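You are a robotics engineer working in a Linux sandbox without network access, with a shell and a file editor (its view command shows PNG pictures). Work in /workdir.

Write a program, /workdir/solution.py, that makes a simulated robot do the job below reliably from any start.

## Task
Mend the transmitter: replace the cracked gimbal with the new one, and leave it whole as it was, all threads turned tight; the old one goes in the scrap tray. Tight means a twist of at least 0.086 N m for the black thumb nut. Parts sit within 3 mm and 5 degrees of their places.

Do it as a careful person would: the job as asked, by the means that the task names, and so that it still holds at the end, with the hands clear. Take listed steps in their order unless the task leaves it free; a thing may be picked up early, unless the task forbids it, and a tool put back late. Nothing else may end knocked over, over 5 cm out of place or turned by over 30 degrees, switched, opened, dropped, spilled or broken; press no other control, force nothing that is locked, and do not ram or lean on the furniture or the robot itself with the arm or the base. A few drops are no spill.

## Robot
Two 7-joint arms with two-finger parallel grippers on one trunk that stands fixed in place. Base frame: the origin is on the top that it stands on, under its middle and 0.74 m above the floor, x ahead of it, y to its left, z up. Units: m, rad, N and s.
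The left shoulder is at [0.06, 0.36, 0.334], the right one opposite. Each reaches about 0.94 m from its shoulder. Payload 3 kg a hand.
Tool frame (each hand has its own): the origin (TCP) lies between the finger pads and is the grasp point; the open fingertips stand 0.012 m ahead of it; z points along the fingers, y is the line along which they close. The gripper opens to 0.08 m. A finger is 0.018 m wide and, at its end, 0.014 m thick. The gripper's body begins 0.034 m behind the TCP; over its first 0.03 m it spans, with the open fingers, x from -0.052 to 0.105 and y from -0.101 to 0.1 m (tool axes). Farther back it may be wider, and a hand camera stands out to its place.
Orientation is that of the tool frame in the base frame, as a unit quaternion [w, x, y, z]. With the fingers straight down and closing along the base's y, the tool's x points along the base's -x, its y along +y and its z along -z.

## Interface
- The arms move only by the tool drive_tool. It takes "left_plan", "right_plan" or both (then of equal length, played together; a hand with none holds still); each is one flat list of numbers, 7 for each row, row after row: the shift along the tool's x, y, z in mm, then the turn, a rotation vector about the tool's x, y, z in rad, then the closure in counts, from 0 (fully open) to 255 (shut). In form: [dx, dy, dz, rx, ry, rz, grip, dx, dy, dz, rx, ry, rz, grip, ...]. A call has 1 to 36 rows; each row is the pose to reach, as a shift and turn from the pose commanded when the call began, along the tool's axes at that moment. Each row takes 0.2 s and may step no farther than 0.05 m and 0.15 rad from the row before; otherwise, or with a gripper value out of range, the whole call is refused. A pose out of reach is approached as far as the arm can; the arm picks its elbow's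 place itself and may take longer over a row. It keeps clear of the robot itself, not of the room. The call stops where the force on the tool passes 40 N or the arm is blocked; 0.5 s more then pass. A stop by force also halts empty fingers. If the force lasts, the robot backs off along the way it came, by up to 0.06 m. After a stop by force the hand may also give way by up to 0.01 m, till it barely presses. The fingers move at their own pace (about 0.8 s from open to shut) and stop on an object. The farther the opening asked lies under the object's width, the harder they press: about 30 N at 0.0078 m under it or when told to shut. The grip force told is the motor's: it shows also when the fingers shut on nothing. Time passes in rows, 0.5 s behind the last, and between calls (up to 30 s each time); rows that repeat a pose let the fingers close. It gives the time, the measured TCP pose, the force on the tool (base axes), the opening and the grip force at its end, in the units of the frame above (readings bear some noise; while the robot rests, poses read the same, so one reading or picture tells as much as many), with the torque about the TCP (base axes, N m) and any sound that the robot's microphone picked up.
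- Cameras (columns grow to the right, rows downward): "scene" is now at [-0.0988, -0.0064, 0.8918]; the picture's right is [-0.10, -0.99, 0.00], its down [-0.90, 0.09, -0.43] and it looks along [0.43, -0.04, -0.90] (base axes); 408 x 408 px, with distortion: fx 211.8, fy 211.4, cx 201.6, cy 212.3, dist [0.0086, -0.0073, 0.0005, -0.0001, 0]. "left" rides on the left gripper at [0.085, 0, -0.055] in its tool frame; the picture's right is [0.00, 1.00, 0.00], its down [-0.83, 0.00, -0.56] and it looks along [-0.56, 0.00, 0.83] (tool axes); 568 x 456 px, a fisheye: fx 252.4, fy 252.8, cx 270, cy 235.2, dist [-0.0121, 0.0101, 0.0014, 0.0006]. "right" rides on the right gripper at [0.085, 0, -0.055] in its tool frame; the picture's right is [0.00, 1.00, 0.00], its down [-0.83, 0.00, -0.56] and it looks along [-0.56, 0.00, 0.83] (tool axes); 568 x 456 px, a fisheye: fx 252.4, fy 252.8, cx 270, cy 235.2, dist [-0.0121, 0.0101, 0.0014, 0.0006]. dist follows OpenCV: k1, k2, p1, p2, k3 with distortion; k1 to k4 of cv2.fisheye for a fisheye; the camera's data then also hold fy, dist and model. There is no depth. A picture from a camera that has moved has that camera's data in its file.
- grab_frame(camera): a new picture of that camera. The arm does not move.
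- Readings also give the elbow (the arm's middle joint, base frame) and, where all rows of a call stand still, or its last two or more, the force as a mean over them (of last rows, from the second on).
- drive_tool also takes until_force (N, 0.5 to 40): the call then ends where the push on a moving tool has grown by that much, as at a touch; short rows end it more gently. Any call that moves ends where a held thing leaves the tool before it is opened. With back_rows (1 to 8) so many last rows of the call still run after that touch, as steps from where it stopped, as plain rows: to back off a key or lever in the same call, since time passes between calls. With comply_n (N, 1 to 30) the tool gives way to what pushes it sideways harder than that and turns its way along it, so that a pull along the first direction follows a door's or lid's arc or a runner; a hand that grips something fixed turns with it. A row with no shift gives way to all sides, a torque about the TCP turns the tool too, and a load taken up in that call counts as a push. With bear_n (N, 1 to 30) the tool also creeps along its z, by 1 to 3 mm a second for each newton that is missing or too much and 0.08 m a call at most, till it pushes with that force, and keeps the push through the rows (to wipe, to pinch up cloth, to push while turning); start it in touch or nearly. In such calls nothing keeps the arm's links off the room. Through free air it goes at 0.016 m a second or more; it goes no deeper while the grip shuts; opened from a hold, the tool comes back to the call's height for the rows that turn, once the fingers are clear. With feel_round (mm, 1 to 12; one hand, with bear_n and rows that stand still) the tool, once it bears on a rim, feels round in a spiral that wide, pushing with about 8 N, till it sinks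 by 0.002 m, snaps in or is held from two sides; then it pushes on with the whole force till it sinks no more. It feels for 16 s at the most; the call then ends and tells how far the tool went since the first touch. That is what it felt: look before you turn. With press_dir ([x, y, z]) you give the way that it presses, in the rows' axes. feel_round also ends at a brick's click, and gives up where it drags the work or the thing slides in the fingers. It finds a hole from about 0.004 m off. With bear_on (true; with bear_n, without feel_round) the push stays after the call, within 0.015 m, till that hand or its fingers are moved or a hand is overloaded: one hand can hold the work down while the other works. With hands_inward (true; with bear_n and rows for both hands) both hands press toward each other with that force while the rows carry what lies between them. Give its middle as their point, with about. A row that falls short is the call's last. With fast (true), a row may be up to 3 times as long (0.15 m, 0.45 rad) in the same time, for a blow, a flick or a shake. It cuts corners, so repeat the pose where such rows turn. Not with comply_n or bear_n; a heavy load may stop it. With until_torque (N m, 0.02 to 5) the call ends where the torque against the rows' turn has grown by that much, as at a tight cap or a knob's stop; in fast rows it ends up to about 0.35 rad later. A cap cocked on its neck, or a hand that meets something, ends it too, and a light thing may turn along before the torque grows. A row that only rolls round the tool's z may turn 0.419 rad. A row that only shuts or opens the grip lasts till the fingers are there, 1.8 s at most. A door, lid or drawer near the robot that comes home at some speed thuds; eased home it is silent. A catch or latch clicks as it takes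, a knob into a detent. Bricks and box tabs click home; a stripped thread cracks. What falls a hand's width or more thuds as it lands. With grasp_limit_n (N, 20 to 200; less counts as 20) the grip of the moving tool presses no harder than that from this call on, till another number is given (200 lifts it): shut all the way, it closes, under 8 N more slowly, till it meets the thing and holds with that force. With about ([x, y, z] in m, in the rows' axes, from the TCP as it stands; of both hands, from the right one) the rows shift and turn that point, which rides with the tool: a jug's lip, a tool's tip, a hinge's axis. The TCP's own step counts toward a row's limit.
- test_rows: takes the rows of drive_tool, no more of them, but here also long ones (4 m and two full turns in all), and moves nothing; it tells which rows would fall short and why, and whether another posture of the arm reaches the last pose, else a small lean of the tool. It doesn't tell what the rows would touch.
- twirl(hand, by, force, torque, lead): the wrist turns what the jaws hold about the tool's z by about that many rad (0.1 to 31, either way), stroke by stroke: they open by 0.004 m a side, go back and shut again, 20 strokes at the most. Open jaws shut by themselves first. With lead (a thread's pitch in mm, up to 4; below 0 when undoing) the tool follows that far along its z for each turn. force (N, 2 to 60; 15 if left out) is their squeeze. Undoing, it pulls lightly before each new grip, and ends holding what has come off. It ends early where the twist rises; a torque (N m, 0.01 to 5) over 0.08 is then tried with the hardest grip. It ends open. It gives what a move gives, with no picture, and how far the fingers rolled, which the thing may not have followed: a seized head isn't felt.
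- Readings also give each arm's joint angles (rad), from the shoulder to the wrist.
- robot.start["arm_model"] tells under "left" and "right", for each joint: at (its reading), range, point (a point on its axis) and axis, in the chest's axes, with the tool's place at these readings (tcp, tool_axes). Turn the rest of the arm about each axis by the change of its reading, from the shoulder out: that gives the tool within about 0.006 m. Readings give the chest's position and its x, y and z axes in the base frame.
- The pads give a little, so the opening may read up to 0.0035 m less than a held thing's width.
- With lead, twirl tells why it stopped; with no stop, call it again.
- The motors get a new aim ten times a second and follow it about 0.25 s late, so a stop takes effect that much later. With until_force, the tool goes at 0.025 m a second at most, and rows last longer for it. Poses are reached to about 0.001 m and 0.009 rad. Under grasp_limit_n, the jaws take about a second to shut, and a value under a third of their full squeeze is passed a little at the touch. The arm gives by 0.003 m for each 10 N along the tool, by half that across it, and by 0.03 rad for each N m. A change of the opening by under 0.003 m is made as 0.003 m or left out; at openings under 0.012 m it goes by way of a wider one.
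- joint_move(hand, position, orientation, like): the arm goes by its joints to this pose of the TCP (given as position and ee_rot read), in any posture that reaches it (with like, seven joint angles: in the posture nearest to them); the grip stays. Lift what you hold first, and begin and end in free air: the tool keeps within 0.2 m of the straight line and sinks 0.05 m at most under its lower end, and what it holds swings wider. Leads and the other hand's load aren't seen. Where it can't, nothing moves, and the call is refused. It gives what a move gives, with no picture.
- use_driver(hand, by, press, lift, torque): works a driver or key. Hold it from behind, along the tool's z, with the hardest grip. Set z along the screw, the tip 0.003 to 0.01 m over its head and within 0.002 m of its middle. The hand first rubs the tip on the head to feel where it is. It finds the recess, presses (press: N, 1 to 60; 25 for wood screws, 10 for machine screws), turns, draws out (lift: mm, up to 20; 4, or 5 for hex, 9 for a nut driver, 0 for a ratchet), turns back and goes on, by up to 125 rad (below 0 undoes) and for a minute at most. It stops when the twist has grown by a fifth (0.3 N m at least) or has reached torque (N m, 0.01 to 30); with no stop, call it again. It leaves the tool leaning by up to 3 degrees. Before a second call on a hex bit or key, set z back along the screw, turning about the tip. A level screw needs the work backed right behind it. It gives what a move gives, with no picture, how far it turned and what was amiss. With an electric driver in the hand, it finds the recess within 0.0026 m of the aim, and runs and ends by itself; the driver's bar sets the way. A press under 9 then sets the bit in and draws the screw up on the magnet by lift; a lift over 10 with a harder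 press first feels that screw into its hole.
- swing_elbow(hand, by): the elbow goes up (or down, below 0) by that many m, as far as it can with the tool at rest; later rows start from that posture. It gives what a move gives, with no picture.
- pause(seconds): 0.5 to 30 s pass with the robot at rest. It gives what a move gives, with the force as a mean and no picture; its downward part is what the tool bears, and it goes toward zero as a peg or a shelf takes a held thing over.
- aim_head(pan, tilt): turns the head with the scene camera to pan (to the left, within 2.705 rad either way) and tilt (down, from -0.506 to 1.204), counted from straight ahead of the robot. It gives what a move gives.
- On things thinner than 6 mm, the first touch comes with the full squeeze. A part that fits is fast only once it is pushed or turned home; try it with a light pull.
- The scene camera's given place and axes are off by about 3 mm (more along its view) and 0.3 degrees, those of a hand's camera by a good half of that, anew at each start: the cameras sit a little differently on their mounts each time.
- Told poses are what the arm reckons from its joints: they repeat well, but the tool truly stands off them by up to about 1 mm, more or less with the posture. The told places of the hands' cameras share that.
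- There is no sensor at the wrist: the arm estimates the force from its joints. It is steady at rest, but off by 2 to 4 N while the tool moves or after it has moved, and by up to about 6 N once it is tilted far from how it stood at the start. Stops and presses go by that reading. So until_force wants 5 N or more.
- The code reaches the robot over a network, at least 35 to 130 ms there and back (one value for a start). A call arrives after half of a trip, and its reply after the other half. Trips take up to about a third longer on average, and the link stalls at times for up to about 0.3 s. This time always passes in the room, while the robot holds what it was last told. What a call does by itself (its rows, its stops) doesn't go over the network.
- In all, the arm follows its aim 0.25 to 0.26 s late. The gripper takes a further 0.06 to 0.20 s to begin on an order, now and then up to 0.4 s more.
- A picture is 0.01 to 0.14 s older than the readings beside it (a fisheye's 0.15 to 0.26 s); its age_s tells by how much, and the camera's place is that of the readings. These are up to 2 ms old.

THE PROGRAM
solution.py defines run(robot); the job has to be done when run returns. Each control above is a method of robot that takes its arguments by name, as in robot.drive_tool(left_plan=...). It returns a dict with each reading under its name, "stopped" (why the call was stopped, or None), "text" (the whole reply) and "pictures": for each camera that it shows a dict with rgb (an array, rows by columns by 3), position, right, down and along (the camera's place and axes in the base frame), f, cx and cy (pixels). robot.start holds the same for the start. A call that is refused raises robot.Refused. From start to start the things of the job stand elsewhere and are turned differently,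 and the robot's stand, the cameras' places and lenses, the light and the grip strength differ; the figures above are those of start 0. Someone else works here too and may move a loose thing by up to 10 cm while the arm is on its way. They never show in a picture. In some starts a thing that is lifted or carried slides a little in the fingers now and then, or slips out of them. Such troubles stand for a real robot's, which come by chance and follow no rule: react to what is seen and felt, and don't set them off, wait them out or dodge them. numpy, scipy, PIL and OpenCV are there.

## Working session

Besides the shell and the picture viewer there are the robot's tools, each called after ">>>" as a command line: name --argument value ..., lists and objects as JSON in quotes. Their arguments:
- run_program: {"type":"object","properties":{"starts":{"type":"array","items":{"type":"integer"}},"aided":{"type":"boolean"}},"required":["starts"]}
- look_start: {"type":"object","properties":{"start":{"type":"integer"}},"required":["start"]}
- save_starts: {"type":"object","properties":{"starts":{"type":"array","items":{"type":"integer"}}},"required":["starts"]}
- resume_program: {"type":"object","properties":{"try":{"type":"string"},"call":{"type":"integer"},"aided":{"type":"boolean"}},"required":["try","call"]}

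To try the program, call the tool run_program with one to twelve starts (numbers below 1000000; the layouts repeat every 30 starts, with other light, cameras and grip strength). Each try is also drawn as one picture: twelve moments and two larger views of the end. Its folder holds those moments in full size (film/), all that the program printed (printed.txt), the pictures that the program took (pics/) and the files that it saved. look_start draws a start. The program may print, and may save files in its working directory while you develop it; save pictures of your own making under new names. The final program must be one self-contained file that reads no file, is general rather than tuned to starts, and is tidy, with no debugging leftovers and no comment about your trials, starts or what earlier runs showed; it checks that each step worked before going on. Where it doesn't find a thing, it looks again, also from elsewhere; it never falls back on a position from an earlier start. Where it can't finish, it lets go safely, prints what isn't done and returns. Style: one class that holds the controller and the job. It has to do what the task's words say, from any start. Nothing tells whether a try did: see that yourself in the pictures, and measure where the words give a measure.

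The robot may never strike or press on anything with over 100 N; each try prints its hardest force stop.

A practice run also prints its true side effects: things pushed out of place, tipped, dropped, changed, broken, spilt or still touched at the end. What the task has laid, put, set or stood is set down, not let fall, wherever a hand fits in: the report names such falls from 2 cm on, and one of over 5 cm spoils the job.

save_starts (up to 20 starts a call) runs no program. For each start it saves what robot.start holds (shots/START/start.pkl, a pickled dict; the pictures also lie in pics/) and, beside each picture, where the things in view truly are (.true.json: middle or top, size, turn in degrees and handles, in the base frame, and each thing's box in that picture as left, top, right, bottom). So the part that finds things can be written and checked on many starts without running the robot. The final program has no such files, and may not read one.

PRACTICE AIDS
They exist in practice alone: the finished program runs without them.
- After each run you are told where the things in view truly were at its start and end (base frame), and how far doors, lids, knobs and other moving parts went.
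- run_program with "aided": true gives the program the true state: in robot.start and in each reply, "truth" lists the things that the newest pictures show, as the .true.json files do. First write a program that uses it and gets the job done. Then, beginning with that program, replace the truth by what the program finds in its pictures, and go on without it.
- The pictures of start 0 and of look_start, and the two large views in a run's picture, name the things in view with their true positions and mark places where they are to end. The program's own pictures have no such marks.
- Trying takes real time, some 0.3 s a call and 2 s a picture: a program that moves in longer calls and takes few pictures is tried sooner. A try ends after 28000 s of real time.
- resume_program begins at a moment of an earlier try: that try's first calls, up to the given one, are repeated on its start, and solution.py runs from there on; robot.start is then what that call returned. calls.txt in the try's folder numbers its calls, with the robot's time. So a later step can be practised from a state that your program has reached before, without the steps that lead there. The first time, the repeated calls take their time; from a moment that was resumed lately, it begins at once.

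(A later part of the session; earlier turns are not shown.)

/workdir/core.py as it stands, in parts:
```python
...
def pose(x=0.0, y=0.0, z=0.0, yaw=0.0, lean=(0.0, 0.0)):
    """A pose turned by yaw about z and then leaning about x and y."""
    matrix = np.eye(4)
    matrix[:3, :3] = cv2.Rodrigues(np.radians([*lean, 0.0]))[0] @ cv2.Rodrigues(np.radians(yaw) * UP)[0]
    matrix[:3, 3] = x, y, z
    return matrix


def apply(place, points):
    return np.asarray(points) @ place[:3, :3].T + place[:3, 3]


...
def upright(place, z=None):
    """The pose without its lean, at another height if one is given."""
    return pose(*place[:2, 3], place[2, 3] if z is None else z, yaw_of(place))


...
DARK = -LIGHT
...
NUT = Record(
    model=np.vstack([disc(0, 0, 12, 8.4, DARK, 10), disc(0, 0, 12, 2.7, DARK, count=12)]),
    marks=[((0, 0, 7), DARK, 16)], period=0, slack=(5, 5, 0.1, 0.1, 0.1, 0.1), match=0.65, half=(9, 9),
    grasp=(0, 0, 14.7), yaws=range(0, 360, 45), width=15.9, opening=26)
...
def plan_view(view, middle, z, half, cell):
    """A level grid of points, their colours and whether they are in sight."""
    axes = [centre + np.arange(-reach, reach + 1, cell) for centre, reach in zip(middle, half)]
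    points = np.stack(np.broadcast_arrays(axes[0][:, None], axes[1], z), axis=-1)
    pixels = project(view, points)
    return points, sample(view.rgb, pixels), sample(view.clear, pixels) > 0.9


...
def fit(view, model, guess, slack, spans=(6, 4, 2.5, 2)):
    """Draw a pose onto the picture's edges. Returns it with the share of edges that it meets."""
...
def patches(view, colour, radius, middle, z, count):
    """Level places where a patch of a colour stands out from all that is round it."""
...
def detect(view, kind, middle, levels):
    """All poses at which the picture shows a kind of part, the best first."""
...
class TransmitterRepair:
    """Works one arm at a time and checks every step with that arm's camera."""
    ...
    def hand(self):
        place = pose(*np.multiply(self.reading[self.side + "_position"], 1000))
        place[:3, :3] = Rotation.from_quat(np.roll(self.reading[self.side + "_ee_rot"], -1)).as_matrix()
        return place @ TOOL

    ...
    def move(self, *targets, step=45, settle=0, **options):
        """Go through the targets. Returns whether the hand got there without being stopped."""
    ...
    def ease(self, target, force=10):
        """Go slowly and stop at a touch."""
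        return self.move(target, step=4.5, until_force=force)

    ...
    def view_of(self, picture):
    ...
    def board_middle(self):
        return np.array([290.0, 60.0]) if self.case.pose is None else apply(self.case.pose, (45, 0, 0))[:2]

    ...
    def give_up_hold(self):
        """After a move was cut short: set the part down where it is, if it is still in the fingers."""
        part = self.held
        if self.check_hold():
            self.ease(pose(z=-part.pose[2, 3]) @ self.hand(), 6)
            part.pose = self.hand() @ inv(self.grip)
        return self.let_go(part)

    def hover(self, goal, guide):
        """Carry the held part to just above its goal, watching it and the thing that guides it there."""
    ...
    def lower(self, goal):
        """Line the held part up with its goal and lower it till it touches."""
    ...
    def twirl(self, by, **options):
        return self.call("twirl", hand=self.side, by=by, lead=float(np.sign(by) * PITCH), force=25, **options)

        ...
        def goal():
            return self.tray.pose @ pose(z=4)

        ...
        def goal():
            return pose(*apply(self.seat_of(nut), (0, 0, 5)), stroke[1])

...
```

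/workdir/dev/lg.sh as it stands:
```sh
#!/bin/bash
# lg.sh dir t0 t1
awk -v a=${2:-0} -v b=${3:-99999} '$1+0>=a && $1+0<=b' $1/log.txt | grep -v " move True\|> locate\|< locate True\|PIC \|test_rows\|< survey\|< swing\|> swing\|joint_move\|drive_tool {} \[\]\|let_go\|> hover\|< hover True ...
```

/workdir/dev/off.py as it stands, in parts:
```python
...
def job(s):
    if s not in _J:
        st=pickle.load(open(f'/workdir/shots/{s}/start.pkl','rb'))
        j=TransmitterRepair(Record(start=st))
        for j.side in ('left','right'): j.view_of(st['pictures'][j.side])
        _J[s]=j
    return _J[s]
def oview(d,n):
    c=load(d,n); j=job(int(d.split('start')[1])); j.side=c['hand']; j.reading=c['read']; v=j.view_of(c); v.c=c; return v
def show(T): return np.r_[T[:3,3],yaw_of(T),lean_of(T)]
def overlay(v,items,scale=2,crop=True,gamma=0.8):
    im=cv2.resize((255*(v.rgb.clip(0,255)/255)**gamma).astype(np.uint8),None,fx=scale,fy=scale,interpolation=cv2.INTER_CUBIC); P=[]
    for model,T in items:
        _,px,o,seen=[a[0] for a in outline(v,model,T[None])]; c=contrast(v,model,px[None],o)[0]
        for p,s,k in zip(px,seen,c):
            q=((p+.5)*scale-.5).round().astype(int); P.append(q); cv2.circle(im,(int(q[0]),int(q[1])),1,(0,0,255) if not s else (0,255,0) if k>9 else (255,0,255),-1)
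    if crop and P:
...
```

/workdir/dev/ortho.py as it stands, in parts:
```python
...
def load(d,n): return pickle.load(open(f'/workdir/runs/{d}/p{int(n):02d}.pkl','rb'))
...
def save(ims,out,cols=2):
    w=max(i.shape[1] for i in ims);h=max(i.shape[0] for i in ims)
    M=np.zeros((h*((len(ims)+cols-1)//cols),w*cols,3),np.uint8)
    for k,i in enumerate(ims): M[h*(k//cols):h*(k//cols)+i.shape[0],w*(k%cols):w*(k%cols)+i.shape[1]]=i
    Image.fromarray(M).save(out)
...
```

```bash
cd /workdir && dev/lg.sh runs/013_start6 240 | grep -v "track scrap tray" | tail -32; for s in 3 5; do echo == $s; dev/lg.sh runs/013_start$s | grep "False\|feel_round\|twirl\|use_arm left\|free_spot\|choose_grip" | grep -v "q 0.00 None" | cut -c1-150; done
```

```text
 243.3 move False [348.1 170.8 22.1 0. -0. -0.1] off [-0.2 -0.3 4.2 -0.1 0. -0. ] F [-1.3, -1.3, 0.4] gap 15.5 q [0.9 0.7 0.2 2. -0.3 0.5 1.3] #101
 246.8 < set_down True
 247.9 track left thumb nut True q 1.00 [347.5 170.3 11.1 -0.1 0. 0. ] ERR [0.5 0.3 1.1] yaw -22.1 tilt 0
 247.9 < lies_at True
 247.9 < unscrew None
 247.9 > set_aside face shell
 247.9 > survey lower shell scrap tray new gimbal face shell
 251.0 track face shell True q 0.99 [219.6 30.7 35. -0.1 0. -0.4] ERR [0.5 -0.3 0.5] yaw -0.1 tilt 0
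 251.0 track new gimbal True q 0.84 [182.8 180.2 9. -141.9 -0.1 -0.1] ERR [0.7 1.2 -1.5] yaw 0.1 tilt 0
 251.0 track face shell True q 0.99 [219.6 30.7 35.1 -0.1 0. -0.4] ERR [0.5 -0.3 0.6] yaw -0.1 tilt 0
 251.0 < free_spot [280.7 226.7 11.1 0. 0. 0. ]
 251.0 > fetch face shell [280.7 226.7 11.1 0. 0. 0. ]
 251.0 > use_arm right
 251.0 < use_arm None
 251.0 < choose_grip [-8. 0. 32.5 0. 0. 0. ]
 251.0 > take face shell [-8. 0. 32.5 0. 0. 0. ]
 254.2 track face shell True q 0.99 [219.6 31.1 34.9 -0.2 0.2 -0. ] ERR [0.6 0. 0.4] yaw -0.2 tilt 0
 257.5 track face shell True q 1.00 [219.6 31.1 34.8 -0.1 0.2 -0.1] ERR [0.6 0.1 0.3] yaw -0.1 tilt 0
 265.9 < take True
 265.9 < fetch True
 265.9 > set_down fn
 269.4 hold face shell True q 0.91 [8.5 -0.1 -32.8 -0. -0.3 -0.5] [280.8 226.7 90.6 -0.1 -0.3 -0.2] ERR [0.7 -0.3 1.1] yaw -0.1 tilt 0
 274.4 hold face shell True q 0.96 [8.4 -0.1 -32.9 0. -0.3 -0.3] [280.4 226.8 27.4 -0.1 -0.3 0. ] ERR [0.4 0.9 0.9] yaw -0.1 tilt 0
 277.4 move False [272.6 226.6 40. -0. 0.3 0.3] off [-0.2 0.1 13.2 -0.3 -0.2 -0.2] F [-0.7, -1.0, -2.6] gap 29.5 q [0.9 0.7 0.3 1.9 -0.3 0.6 1.4] #131
 280.4 < set_down True
 281.6 track face shell True q 0.88 [282.1 225.8 16.8 -0.5 -0. -5.6] ERR [0.6 -0.2 0.2] yaw -0.5 tilt 6
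 281.6 < lies_at False
 281.6 > survey lower shell scrap tray new gimbal face shell
 284.9 track lower shell True q 0.44 [219.9 30.8 10.7 -0.1 0. 0. ] ERR [0.9 -0.2 0.2] yaw -0.1 tilt 0
 284.9 track new gimbal True q 0.84 [182.9 180.1 8.9 -141.8 -0.1 0. ] ERR [0.9 1.2 -1.6] yaw 0.2 tilt 0
 284.9 track face shell True q 0.95 [282.6 225.7 16.6 -0.3 0.1 -5.7] ERR [1.1 -0.3 -0. ] yaw -0.3 tilt 6
== 3
 22.5 < free_spot [399.9 -9.6 10.6 0. 0. 0. ]
 92.2 twirl {'by': -9} ['fingers rolled: -5.411', 'strokes: 2', 'stopped: it has come off its thread and is still held'] [226.3 63.8 78.4] gap 0.0157 
 126.9 move False [399.8 -9.5 21.8 -0. -0.1 -0.1] off [0.1 0.4 3.8 -0.3 -0.2 -0.2] F [-0.2, 0.3, 0.6] gap 15.7 q [0.4 0.5 0.3 2.4 -0.5 0.3 1.2] #55
 134.4 < free_spot [400.2 270.7 10.3 0. 0. 0. ]
 204.9 twirl {'by': -9} ['fingers rolled: -5.411', 'strokes: 2', 'stopped: it has come off its thread and is still held'] [226.6 196. 76.9] gap 0.0157
 239.6 move False [400.1 270.8 22.5 0. -0.2 -0.1] off [0.1 0.2 4.5 0.1 0.2 0.1] F [1.2, -1.1, 1.9] gap 15.7 q [0.8 1. 0.3 1.4 -0.4 0.8 1.3] #100
 247.2 < free_spot [296.2 325.2 10.8 0. 0. 0. ]
 247.2 < choose_grip [-8. 0. 32.5 0. 0. 0. ]
 273.8 move False [287.1 325.3 40.8 -0.1 -0.1 0.1] off [-0.3 0.7 4. -0. 0.1 -0.1] F [-0.6, -0.1, 1.0] gap 29.4 q [1. 1. 0.3 1.4 -0.4 0.8 1.5] #130
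 281.3 < free_spot [402.8 185.4 10.3 0. 0. 0. ]
 281.3 < choose_grip [0. 0. 17.5 0. 0. 0. ]
 308.2 move False [402.8 185.6 23.6 -0.1 -0.1 0.5] off [0.2 0.4 4.2 0.2 0. -0.1] F [-0.4, 1.4, 1.5] gap 11.5 q [0.7 0.8 0.3 1.8 -0.4 0.6 1.2] #160
 315.6 < choose_grip [0. 0. 32.5 90. 0. 0. ]
 345.9 move False [336.4 -109.9 41.6 89.8 -1.5 0.1] off [0.5 -0.5 5.5 0. -0.1 -0.1] F [0.8, 0.0, 2.7] gap 49.3 q [0.2 0.3 0.4 2.7 -0.6 0.2 -0.4] #189
 354.7 < choose_grip [0. 0. 32.5 90. 0. 0. ]
 359.2 track new gimbal False q 0.03 [189.8 -70.5 7. -37.1 -0.1 -16.5] ERR [47.9 -18.4 5.2] yaw 16.9 tilt 0
 359.2 < take False
 359.2 < fetch False
 367.0 track new gimbal False q 0.04 [189.8 -70.5 7. -37.1 -0.1 -16.5] ERR [47.9 -18.4 5.2] yaw 16.9 tilt 0
 367.0 < choose_grip [0. 0. 32.5 90. 0. 0. ]
 397.5 move False [278.7 177. 44.6 89.6 -2.3 0.1] off [-0.3 -0.2 5.7 0. -0.4 -0.2] F [1.5, -1.0, 2.6] gap 49.3 q [0.8 0.6 0.3 2.1 -0.4 0.6 -0.1] #226
 403.6 move False [279. 177.9 125. 89.7 -1.8 0. ] off [-0.6 0.7 -4.4 0. 0.1 0.7] F [1.4, -0.2, 1.2] gap 59.1 q [0.8 0.5 0.4 2.1 -0.3 0.7 -0.2] #231
 410.6 < choose_grip [0. 0. 17.5 0. 0. 0. ]
 438.0 move False [279.2 130. 60. -0.4 -0.2 -0.1] off [0.7 0. 3.8 -0. 0.2 0.1] F [-0.9, 0.9, 1.4] gap 11.5 q [0.9 0.5 0.2 2.3 -0.2 0.4 1.3] #260
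 444.4 move False [280. 130.3 125. -0.5 0. 0. ] off [-0.6 -1. -4.6 0. 0.1 0. ] F [1.6, 0.0, 0.3] gap 17.4 q [0.9 0.3 0.2 2.3 -0.1 0.6 1.3] #265
 449.6 < choose_grip [-8. 0. 32.5 0. 0. 0. ]
 469.3 track lower shell False q 0.03 [270.4 129.6 10.6 0.3 0. 0. ] ERR [0.4 0.6 0.1] yaw 0.3 tilt 0
 476.9 move False [262.3 129.7 63.7 0.1 -0.3 0.3] off [0.2 -0.2 4.1 0. 0. -0.1] F [-0.6, -0.2, 3.3] gap 29.7 q [0.9 0.4 0.2 2.3 -0.2 0.5 1.3] #294
 483.2 move False [262.7 130.8 125. 0.1 -0.3 0.3] off [0.1 -1.8 -3.9 0. 0. 0. ] F [0.3, 0.8, -0.8] gap 39.5 q [0.9 0.3 0.3 2.3 -0.1 0.6 1.3] #299
 487.1 < choose_grip [0. 0. 14.7 0. 0. 0. ]
 518.1 move False [226.8 64.7 67.7 168.5 0.1 0.2] off [-0.1 -0.1 7.9 -0. -0.1 -0.2] F [0.3, 1.2, 0.7] gap 15.4 q [0.6 0.3 0.5 2.5 -0.4 0.4 -1.4] #332
 585.1 twirl {'by': 25} ['fingers rolled: 1.78', 'strokes: 3', 'stopped: the twist at the wrist rose to the torque asked for'] [226.7 64.7 66.5] gap 0
 609.8 < choose_grip [0. 0. 14.7 0. 0. 0. ]
 643.2 move False [226.7 197.5 69.1 173.3 0.1 0.1] off [0.7 0.1 7.7 -0. 0. 0.2] F [-0.9, -0.1, 2.5] gap 15.4 q [0.5 0.7 0.8 2. -0.8 0.7 -1.2] #384
 710.5 twirl {'by': 25} ['fingers rolled: 2.199', 'strokes: 3', 'stopped: the twist at the wrist rose to the torque asked for'] [226.3 197.7 66.6] gap
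== 5
 20.7 < free_spot [398.7 -159.3 10.9 0. 0. 0. ]
 89.8 twirl {'by': -9} ['fingers rolled: -3.665', 'strokes: 2', 'stopped: it has come off its thread and is still held'] [224.5 -86.8 76.5] gap 0.0157
 119.6 move False [398.7 -159.3 21.4 0. -0.1 -0.1] off [-0.5 -0.1 3. -0. 0.2 -0.1] F [-0.6, -0.3, 1.0] gap 15.7 q [-1.3 -0.8 2.1 2.6 1.4 0.6 -0.4] #53
 129.6 < free_spot [397.9 119.7 10.7 0. 0. 0. ]
 199.8 twirl {'by': -9} ['fingers rolled: -5.411', 'strokes: 2', 'stopped: it has come off its thread and is still held'] [224.4 45.8 77.6] gap 0.0157
 234.9 move False [397.9 119.8 21.5 -0. -0.1 -0.2] off [0.3 0.3 3. -0.1 0.1 -0.3] F [-0.3, -1.7, 2.4] gap 15.7 q [0.7 0.7 0.2 2. -0.3 0.5 1.2] #99
 242.5 < free_spot [293.6 176.1 10.7 0. 0. 0. ]
 242.5 < choose_grip [-8. 0. 32.5 0. 0. 0. ]
 268.8 move False [285.5 176.1 39.7 0.2 0.2 -0. ] off [-0.5 0.4 3.4 0.4 -0. -0.1] F [-1.2, -1.1, -0.2] gap 29.6 q [0.8 0.6 0.3 2.1 -0.4 0.5 1.4] #129
 276.1 < free_spot [401.8 35.6 10.2 0. 0. 0. ]
 276.1 < choose_grip [0. 0. 17.5 0. 0. 0. ]
 302.9 move False [401.3 35.6 24. 0.1 -0.3 -0.3] off [0.2 -0. 3.8 0.1 0. 0.1] F [-0.5, -1.6, 1.3] gap 11.4 q [0.6 0.5 0.2 2.3 -0.3 0.4 1.1] #159
 310.1 > use_arm left
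 320.9 < choose_grip [0. 0. 32.5 -90. 0. 0. ]
 351.1 move False [335.4 -260.3 41.7 -90. 0.6 -0.3] off [0.9 0.7 5.5 0. -0.2 -0.5] F [0.2, 0.4, 1.4] gap 49.3 q [0.9 0.8 0.2 1.6 -0.3 0.7 -0.3] #195
 359.7 > use_arm left
 359.7 < choose_grip None
 359.7 < choose_grip [0. 0. 32.5 90. 12. -0. ]
 359.7 < free_spot [362.8 -144.8 9.8 -90. 0. 0. ]
 396.1 move False [363.4 -144.9 37.9 0.2 0.1 -12.6] off [1.1 -0.5 4.7 -0.1 0.2 -0.1] F [0.3, 0.9, 0.7] gap 49.3 q [1.3 0.6 -0.3 2.1 -0.1 0.3 1.2] #235
 399.0 < fetch False
 401.9 > use_arm left
 401.9 < choose_grip [0. 0. 32.5 0. 0. 0. ]
 432.5 move False [277.4 25.3 44.1 -0.5 0.6 0.9] off [0.6 0.1 4.9 0. -0. -0.3] F [-0.6, 2.2, 1.2] gap 49.3 q [1.4 0.3 -0.3 2.7 0.4 0.2 0.7] #263
 443.6 > use_arm left
 443.6 < choose_grip [0. 0. 17.5 0. 0. 0. ]
 471.0 move False [276.9 -19.8 61. -0. 0.2 -4. ] off [0. 0.1 4.2 0.1 0.1 -0.2] F [0.9, 0.9, 0.3] gap 11.4 q [1.2 0.3 -0.1 2.6 -0.1 0.2 1.2] #297
 477.2 move False [275.7 -20. 125. 0. 0.1 -4. ] off [-0.3 0.5 -4.6 0. 0. -0.1] F [0.4, -0.5, 0.4] gap 17.4 q [1.2 0.1 -0.1 2.6 -0.1 0.4 1.2] #302
 493.2 < choose_grip [-8. 0. 32.5 0. 0. 0. ]
 512.6 track lower shell False q 0.02 [269. -21.3 10.2 0.1 0. 0. ] ERR [-0. -1.2 -0.3] yaw 0.1 tilt 0
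 519.9 move False [261.4 -21.2 63.4 0.2 -0.3 -0.1] off [0.1 0.8 3.9 0.2 -0.1 -0. ] F [-1.6, -1.7, 0.6] gap 29.6 q [0.6 0.2 0.4 2.7 -0.3 0.3 1.3] #338
 529.5 < choose_grip [0. 0. 14.7 0. 0. 0. ]
 560.2 move False [225.6 -86.9 67.6 158.8 0.1 0.1] off [0.3 -0.2 4.5 -0.3 -0.2 -0.1] F [-1.2, -2.3, 1.4] gap 15.5 q [0.9 0. 0.2 3. 0. 0.1 -1.7] #376
 628.6 twirl {'by': 25} ['fingers rolled: 1.745', 'strokes: 3', 'stopped: the twist at the wrist rose to the torque asked for'] [224.6 -87.1 66.8] gap
 653.1 < choose_grip [0. 0. 14.7 0. 0. 0. ]
 684.0 move False [224.9 44.7 67.6 167.8 0.1 0.2] off [0.3 -0.4 3.9 0.1 -0. -0.2] F [0.0, -2.1, 0.4] gap 15.5 q [-0. 0.6 1. 2.5 -1. 0.6 -1. ] #428
 751.4 twirl {'by': 25} ['fingers rolled: 1.798', 'strokes: 3', 'stopped: the twist at the wrist rose to the torque asked for'] [224.7 45.2 67. ] gap 
```

```bash
cd /workdir && python - <<'E'
import re
s=open('dev/off.py').read()
s=s.replace("""def oview(d,n):
    c=load(d,n); j=job(int(d.split('start')[1])); j.side=c['hand']; j.reading=c['read']; v=j.view_of(c); v.c=c; return v
""","""def oview(d,n):
    c=load(d,n)
    if 'mounts' in c:
        j=TransmitterRepair(Record(start=None)); j.mounts=c['mounts']
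        for p in j.parts: p.pose,p.fitted=c['parts'][p.name]
        j.held=next((p for p in j.parts if p.name==c['held']),None); j.grip=c['grip']; j.new.seat=j.old.seat
    else: j=job(int(d.split('start')[1]))
    j.side=c['hand']; j.reading=c['read']; v=j.view_of(c); v.c=c; v.j=j; return v
""")
open('dev/off.py','w').write(s)
E
cat dev/ortho.py | head -40; grep "PIC" runs/013_start0/log.txt | awk '$1>640 && $1<660'; grep PIC runs/013_start6/log.txt | awk '$1>249 && $1<252'
```

```text
import pickle,numpy as np,cv2
from PIL import Image
def load(d,n): return pickle.load(open(f'/workdir/runs/{d}/p{int(n):02d}.pkl','rb'))
def proj(c,P):
    q=(P-c['position'])@np.array([c['right'],c['down'],c['along']]).T
    r=np.hypot(q[...,0],q[...,1])+1e-12; t=np.arctan2(r,q[...,2]); k=c['dist']; t2=t*t
    s=t*(1+t2*(k[0]+t2*(k[1]+t2*(k[2]+t2*k[3]))))/r
    return np.stack([c['cx']+c['f']*q[...,0]*s,c['cy']+c['fy']*q[...,1]*s],-1)
def ortho(c,o,hx,hy,res=0.00015,grid=0.01,ax=(1,0,0),ay=(0,1,0),gamma=1.0):
    xs=np.arange(hx,-hx,-res); ys=np.arange(hy,-hy,-res)
    P=np.array(o)+xs[:,None,None]*np.array(ax)+ys[None,:,None]*np.array(ay)
    uv=proj(c,P).astype(np.float32)
    im=cv2.remap(c['rgb'],uv[...,0],uv[...,1],cv2.INTER_CUBIC)
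    im=(255*(im/255.)**gamma).astype(np.uint8)
    for g in np.arange(-30,31)*grid:
        i=int(round((hx-g)/res)); j=int(round((hy-g)/res))
        if 0<=i<len(xs): im[i,::4]=(0,255,255); cv2.putText(im,'%g'%round(g*1000,1),(2,i-2),0,0.4,(255,255,0))
        if 0<=j<len(ys): im[::4,j]=(0,255,255); cv2.putText(im,'%g'%round(g*1000,1),(j+2,12),0,0.4,(255,255,0))
    return im
def save(ims,out,cols=2):
    w=max(i.shape[1] for i in ims);h=max(i.shape[0] for i in ims)
    M=np.zeros((h*((len(ims)+cols-1)//cols),w*cols,3),np.uint8)
    for k,i in enumerate(ims): M[h*(k//cols):h*(k//cols)+i.shape[0],w*(k%cols):w*(k%cols)+i.shape[1]]=i
    Image.fromarray(M).save(out)
def truth(c,n):
    return ([t for t in c['truth'] if t['name']==n and 'centre' in t]+[None])[0]
 642.5        PIC 67 #373
 647.9      PIC 68 #377
 651.6        PIC 69 #381
 655.0      PIC 70 #384
 658.5        PIC 71 #388
 251.0      PIC 14 #108
```

```bash
cd /workdir && cat > dev/t11.py <<'E'
from off import *
ims=[]
v=oview('013_start0',68); j=v.j
for T in detect(v,NUT,j.board_middle(),10.9+np.array([0,-10,24,42])): print(show(T), fit(v,NUT.model,T,NUT.slack)[1])
print(patches(v,DARK,16,j.board_middle(),18,14))
for d,n in (('013_start0',68),('013_start6',14)):
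    v=oview(d,n); j=v.j
    P,rgb,clear=plan_view(v,j.board_middle(),10,(200,380),1)
    bare=clear&(rgb[...,1]>1.08*np.maximum(rgb[...,0],rgb[...,2]))
    print(np.median(rgb[bare],axis=0), np.percentile(rgb[bare][:,1],[1,5,25,75,95,99]))
    a=rgb.astype(np.uint8); b=a.copy(); b[~bare]=(255,0,255); ims+=[a[::-1,::-1],b[::-1,::-1]]
save(ims,'/tmp/a.png')
E
cd dev && python t11.py
```

```text
[ 432.2 -143.8   10.9   -0.    -0.    -0. ] 0.6590909090909091
[[ 435.7 -148.7   18. ]
 [ 473.2  -81.2   18. ]
 [ 278.2  443.8   18. ]
 [ 493.2  101.3   18. ]
 [ 488.2   71.3   18. ]
 [ 175.7  446.3   18. ]
 [ 433.2 -241.2   18. ]
 [ 203.2  448.8   18. ]
 [ 213.2   28.8   18. ]
 [ 173.2  101.3   18. ]
 [ 323.2  228.8   18. ]
 [ 293.2  371.3   18. ]
 [ 175.7  393.8   18. ]
 [ 203.2  418.8   18. ]]
[107.5 133.8 100.9] [ 85.5 111.3 130.2 141.3 152.2 154.8]
[114.1 137.6 107.3] [ 68.3 111.8 128.3 145.9 157.5 160.3]
```

View /tmp/a.png

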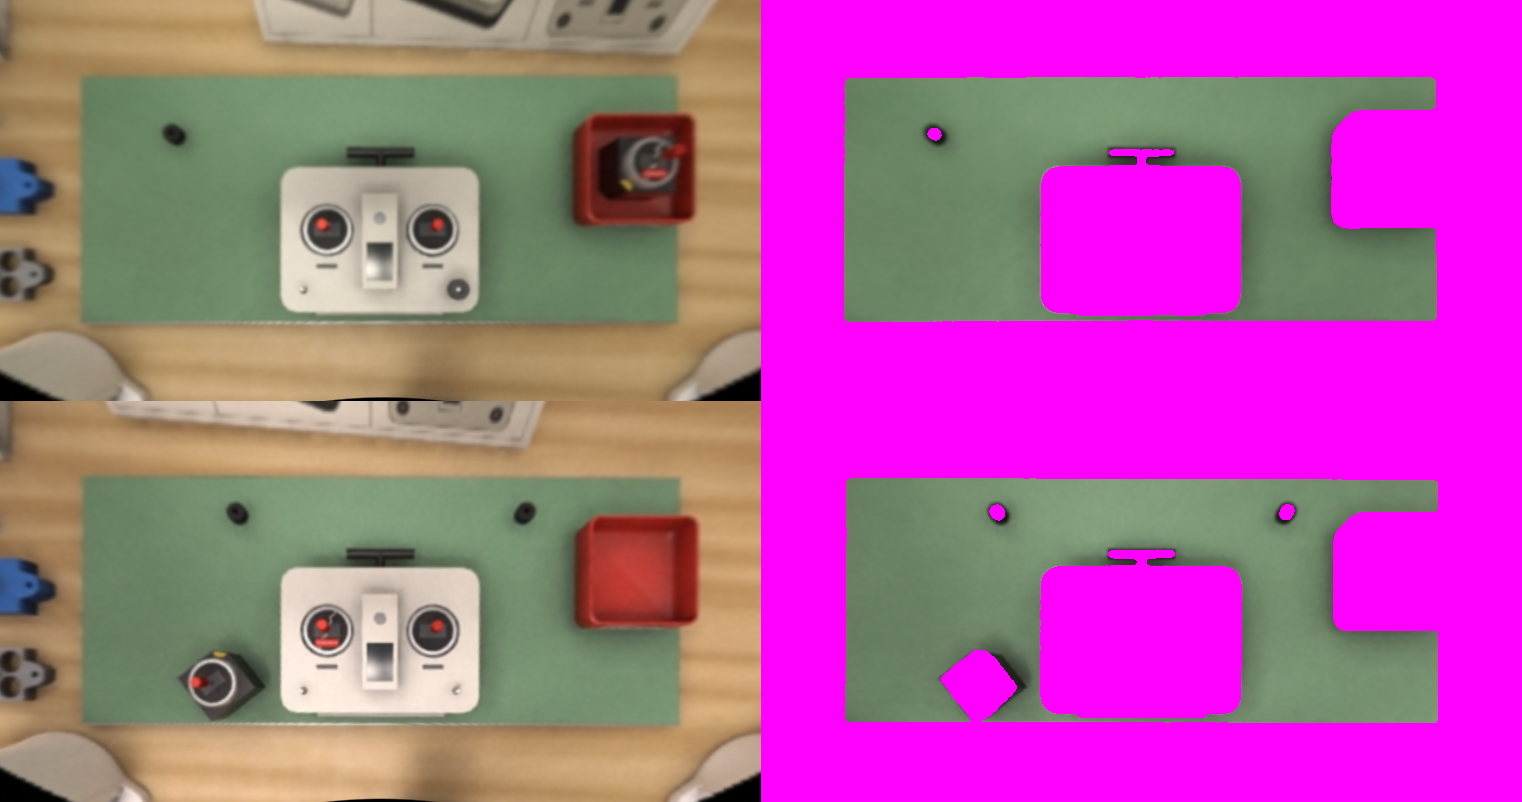

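```bash
cd /workdir && cat > dev/ed.py <<'E'
def edit(*pairs, f='/workdir/core.py'):
    s=open(f).read()
    for a,b in zip(pairs[::2],pairs[1::2]):
        assert s.count(a)==1,(s.count(a),a)
        s=s.replace(a,b)
    open(f,'w').write(s)
E
cd dev && python - <<'E'
from ed import edit
edit('''def patches(view, colour, radius, middle, z, count):''','''def patches(view, colour, radius, middle, half, z, count):''',
'''plan_view(view, middle, z, (230, 420), cell)''','''plan_view(view, middle, z, np.add(half, radius), cell)''',
'''& (score > 1)
''','''& (score > 1)
    tops &= (abs(points[..., :2] - middle) < half).all(axis=-1)
''',
'''def detect(view, kind, middle, levels):''','''def detect(view, kind, middle, half, levels):''',
'''radius, middle, levels[0] + mark[2], 4 if kind.period else 10):''','''radius, middle, half, levels[0] + mark[2], 4 if kind.period else 16):''',
'''        for place in detect(view, part.kind, self.board_middle(), levels):''',
'''        half = (230, 420) if self.case.pose is None else (175, 360)
        for place in detect(view, part.kind, self.board_middle() - (35, 0), half, levels):''',
'''        wish = apply(''','''        bare &= rgb[..., 1] > 0.7 * np.median(rgb[bare, 1])
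        wish = apply(''',
'''((8, 10), (4, 6), (0, 3))''','''((8, 10), (4, 6), (2, 3))''',
'''(135, -125)''','''(145, -137)''','''(135, -80)''','''(108, -137)''',
'''    def ease(self, target, force=10):
        """Go slowly and stop at a touch."""
        return self.move(target, step=4.5, until_force=force)
''','''    def ease(self, target, force=10, step=4.5):
        """Go slowly and stop at a touch. The force is only an estimate, so a touch has to be felt twice."""
        for _ in range(4):
            before = self.hand()
            if self.move(target, step=step, until_force=force):
                return True
            if norm((self.hand() - before)[:3, 3]) < 1.5:
                break
        return False
''',
'''        self.move(pose(z=-4) @ target, step=2, until_force=6)
''','''        if self.ease(pose(z=2) @ target, 7, step=2):
            self.move(pose(z=-4) @ target, step=1.5, until_force=6)
''',
'''[-1][:3, 3]) > 4:''','''[-1][:3, 3]) > 7:''',
'''            if "come off" in self.twirl(-9):''','''            if "come off" in self.twirl(-1) or "come off" in self.twirl(-9):''',
'''TIGHT = 0.16''','''TIGHT = 0.19''',
'''        if not (self.hover(goal, guide) and self.lower(goal)):
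            return self.give_up_hold()
        part.pose = upright(self.hand() @ inv(self.grip), goal()[2, 3])
''','''        if not (self.hover(goal, guide) and self.lower(goal)):
            return self.give_up_hold()
        part.pose = upright(self.hand() @ inv(self.grip), goal()[2, 3])
''')
E
cd ..; cat core.py dev/hook.py > solution.py; python -c "import solution"
```

```text
(no output)
```

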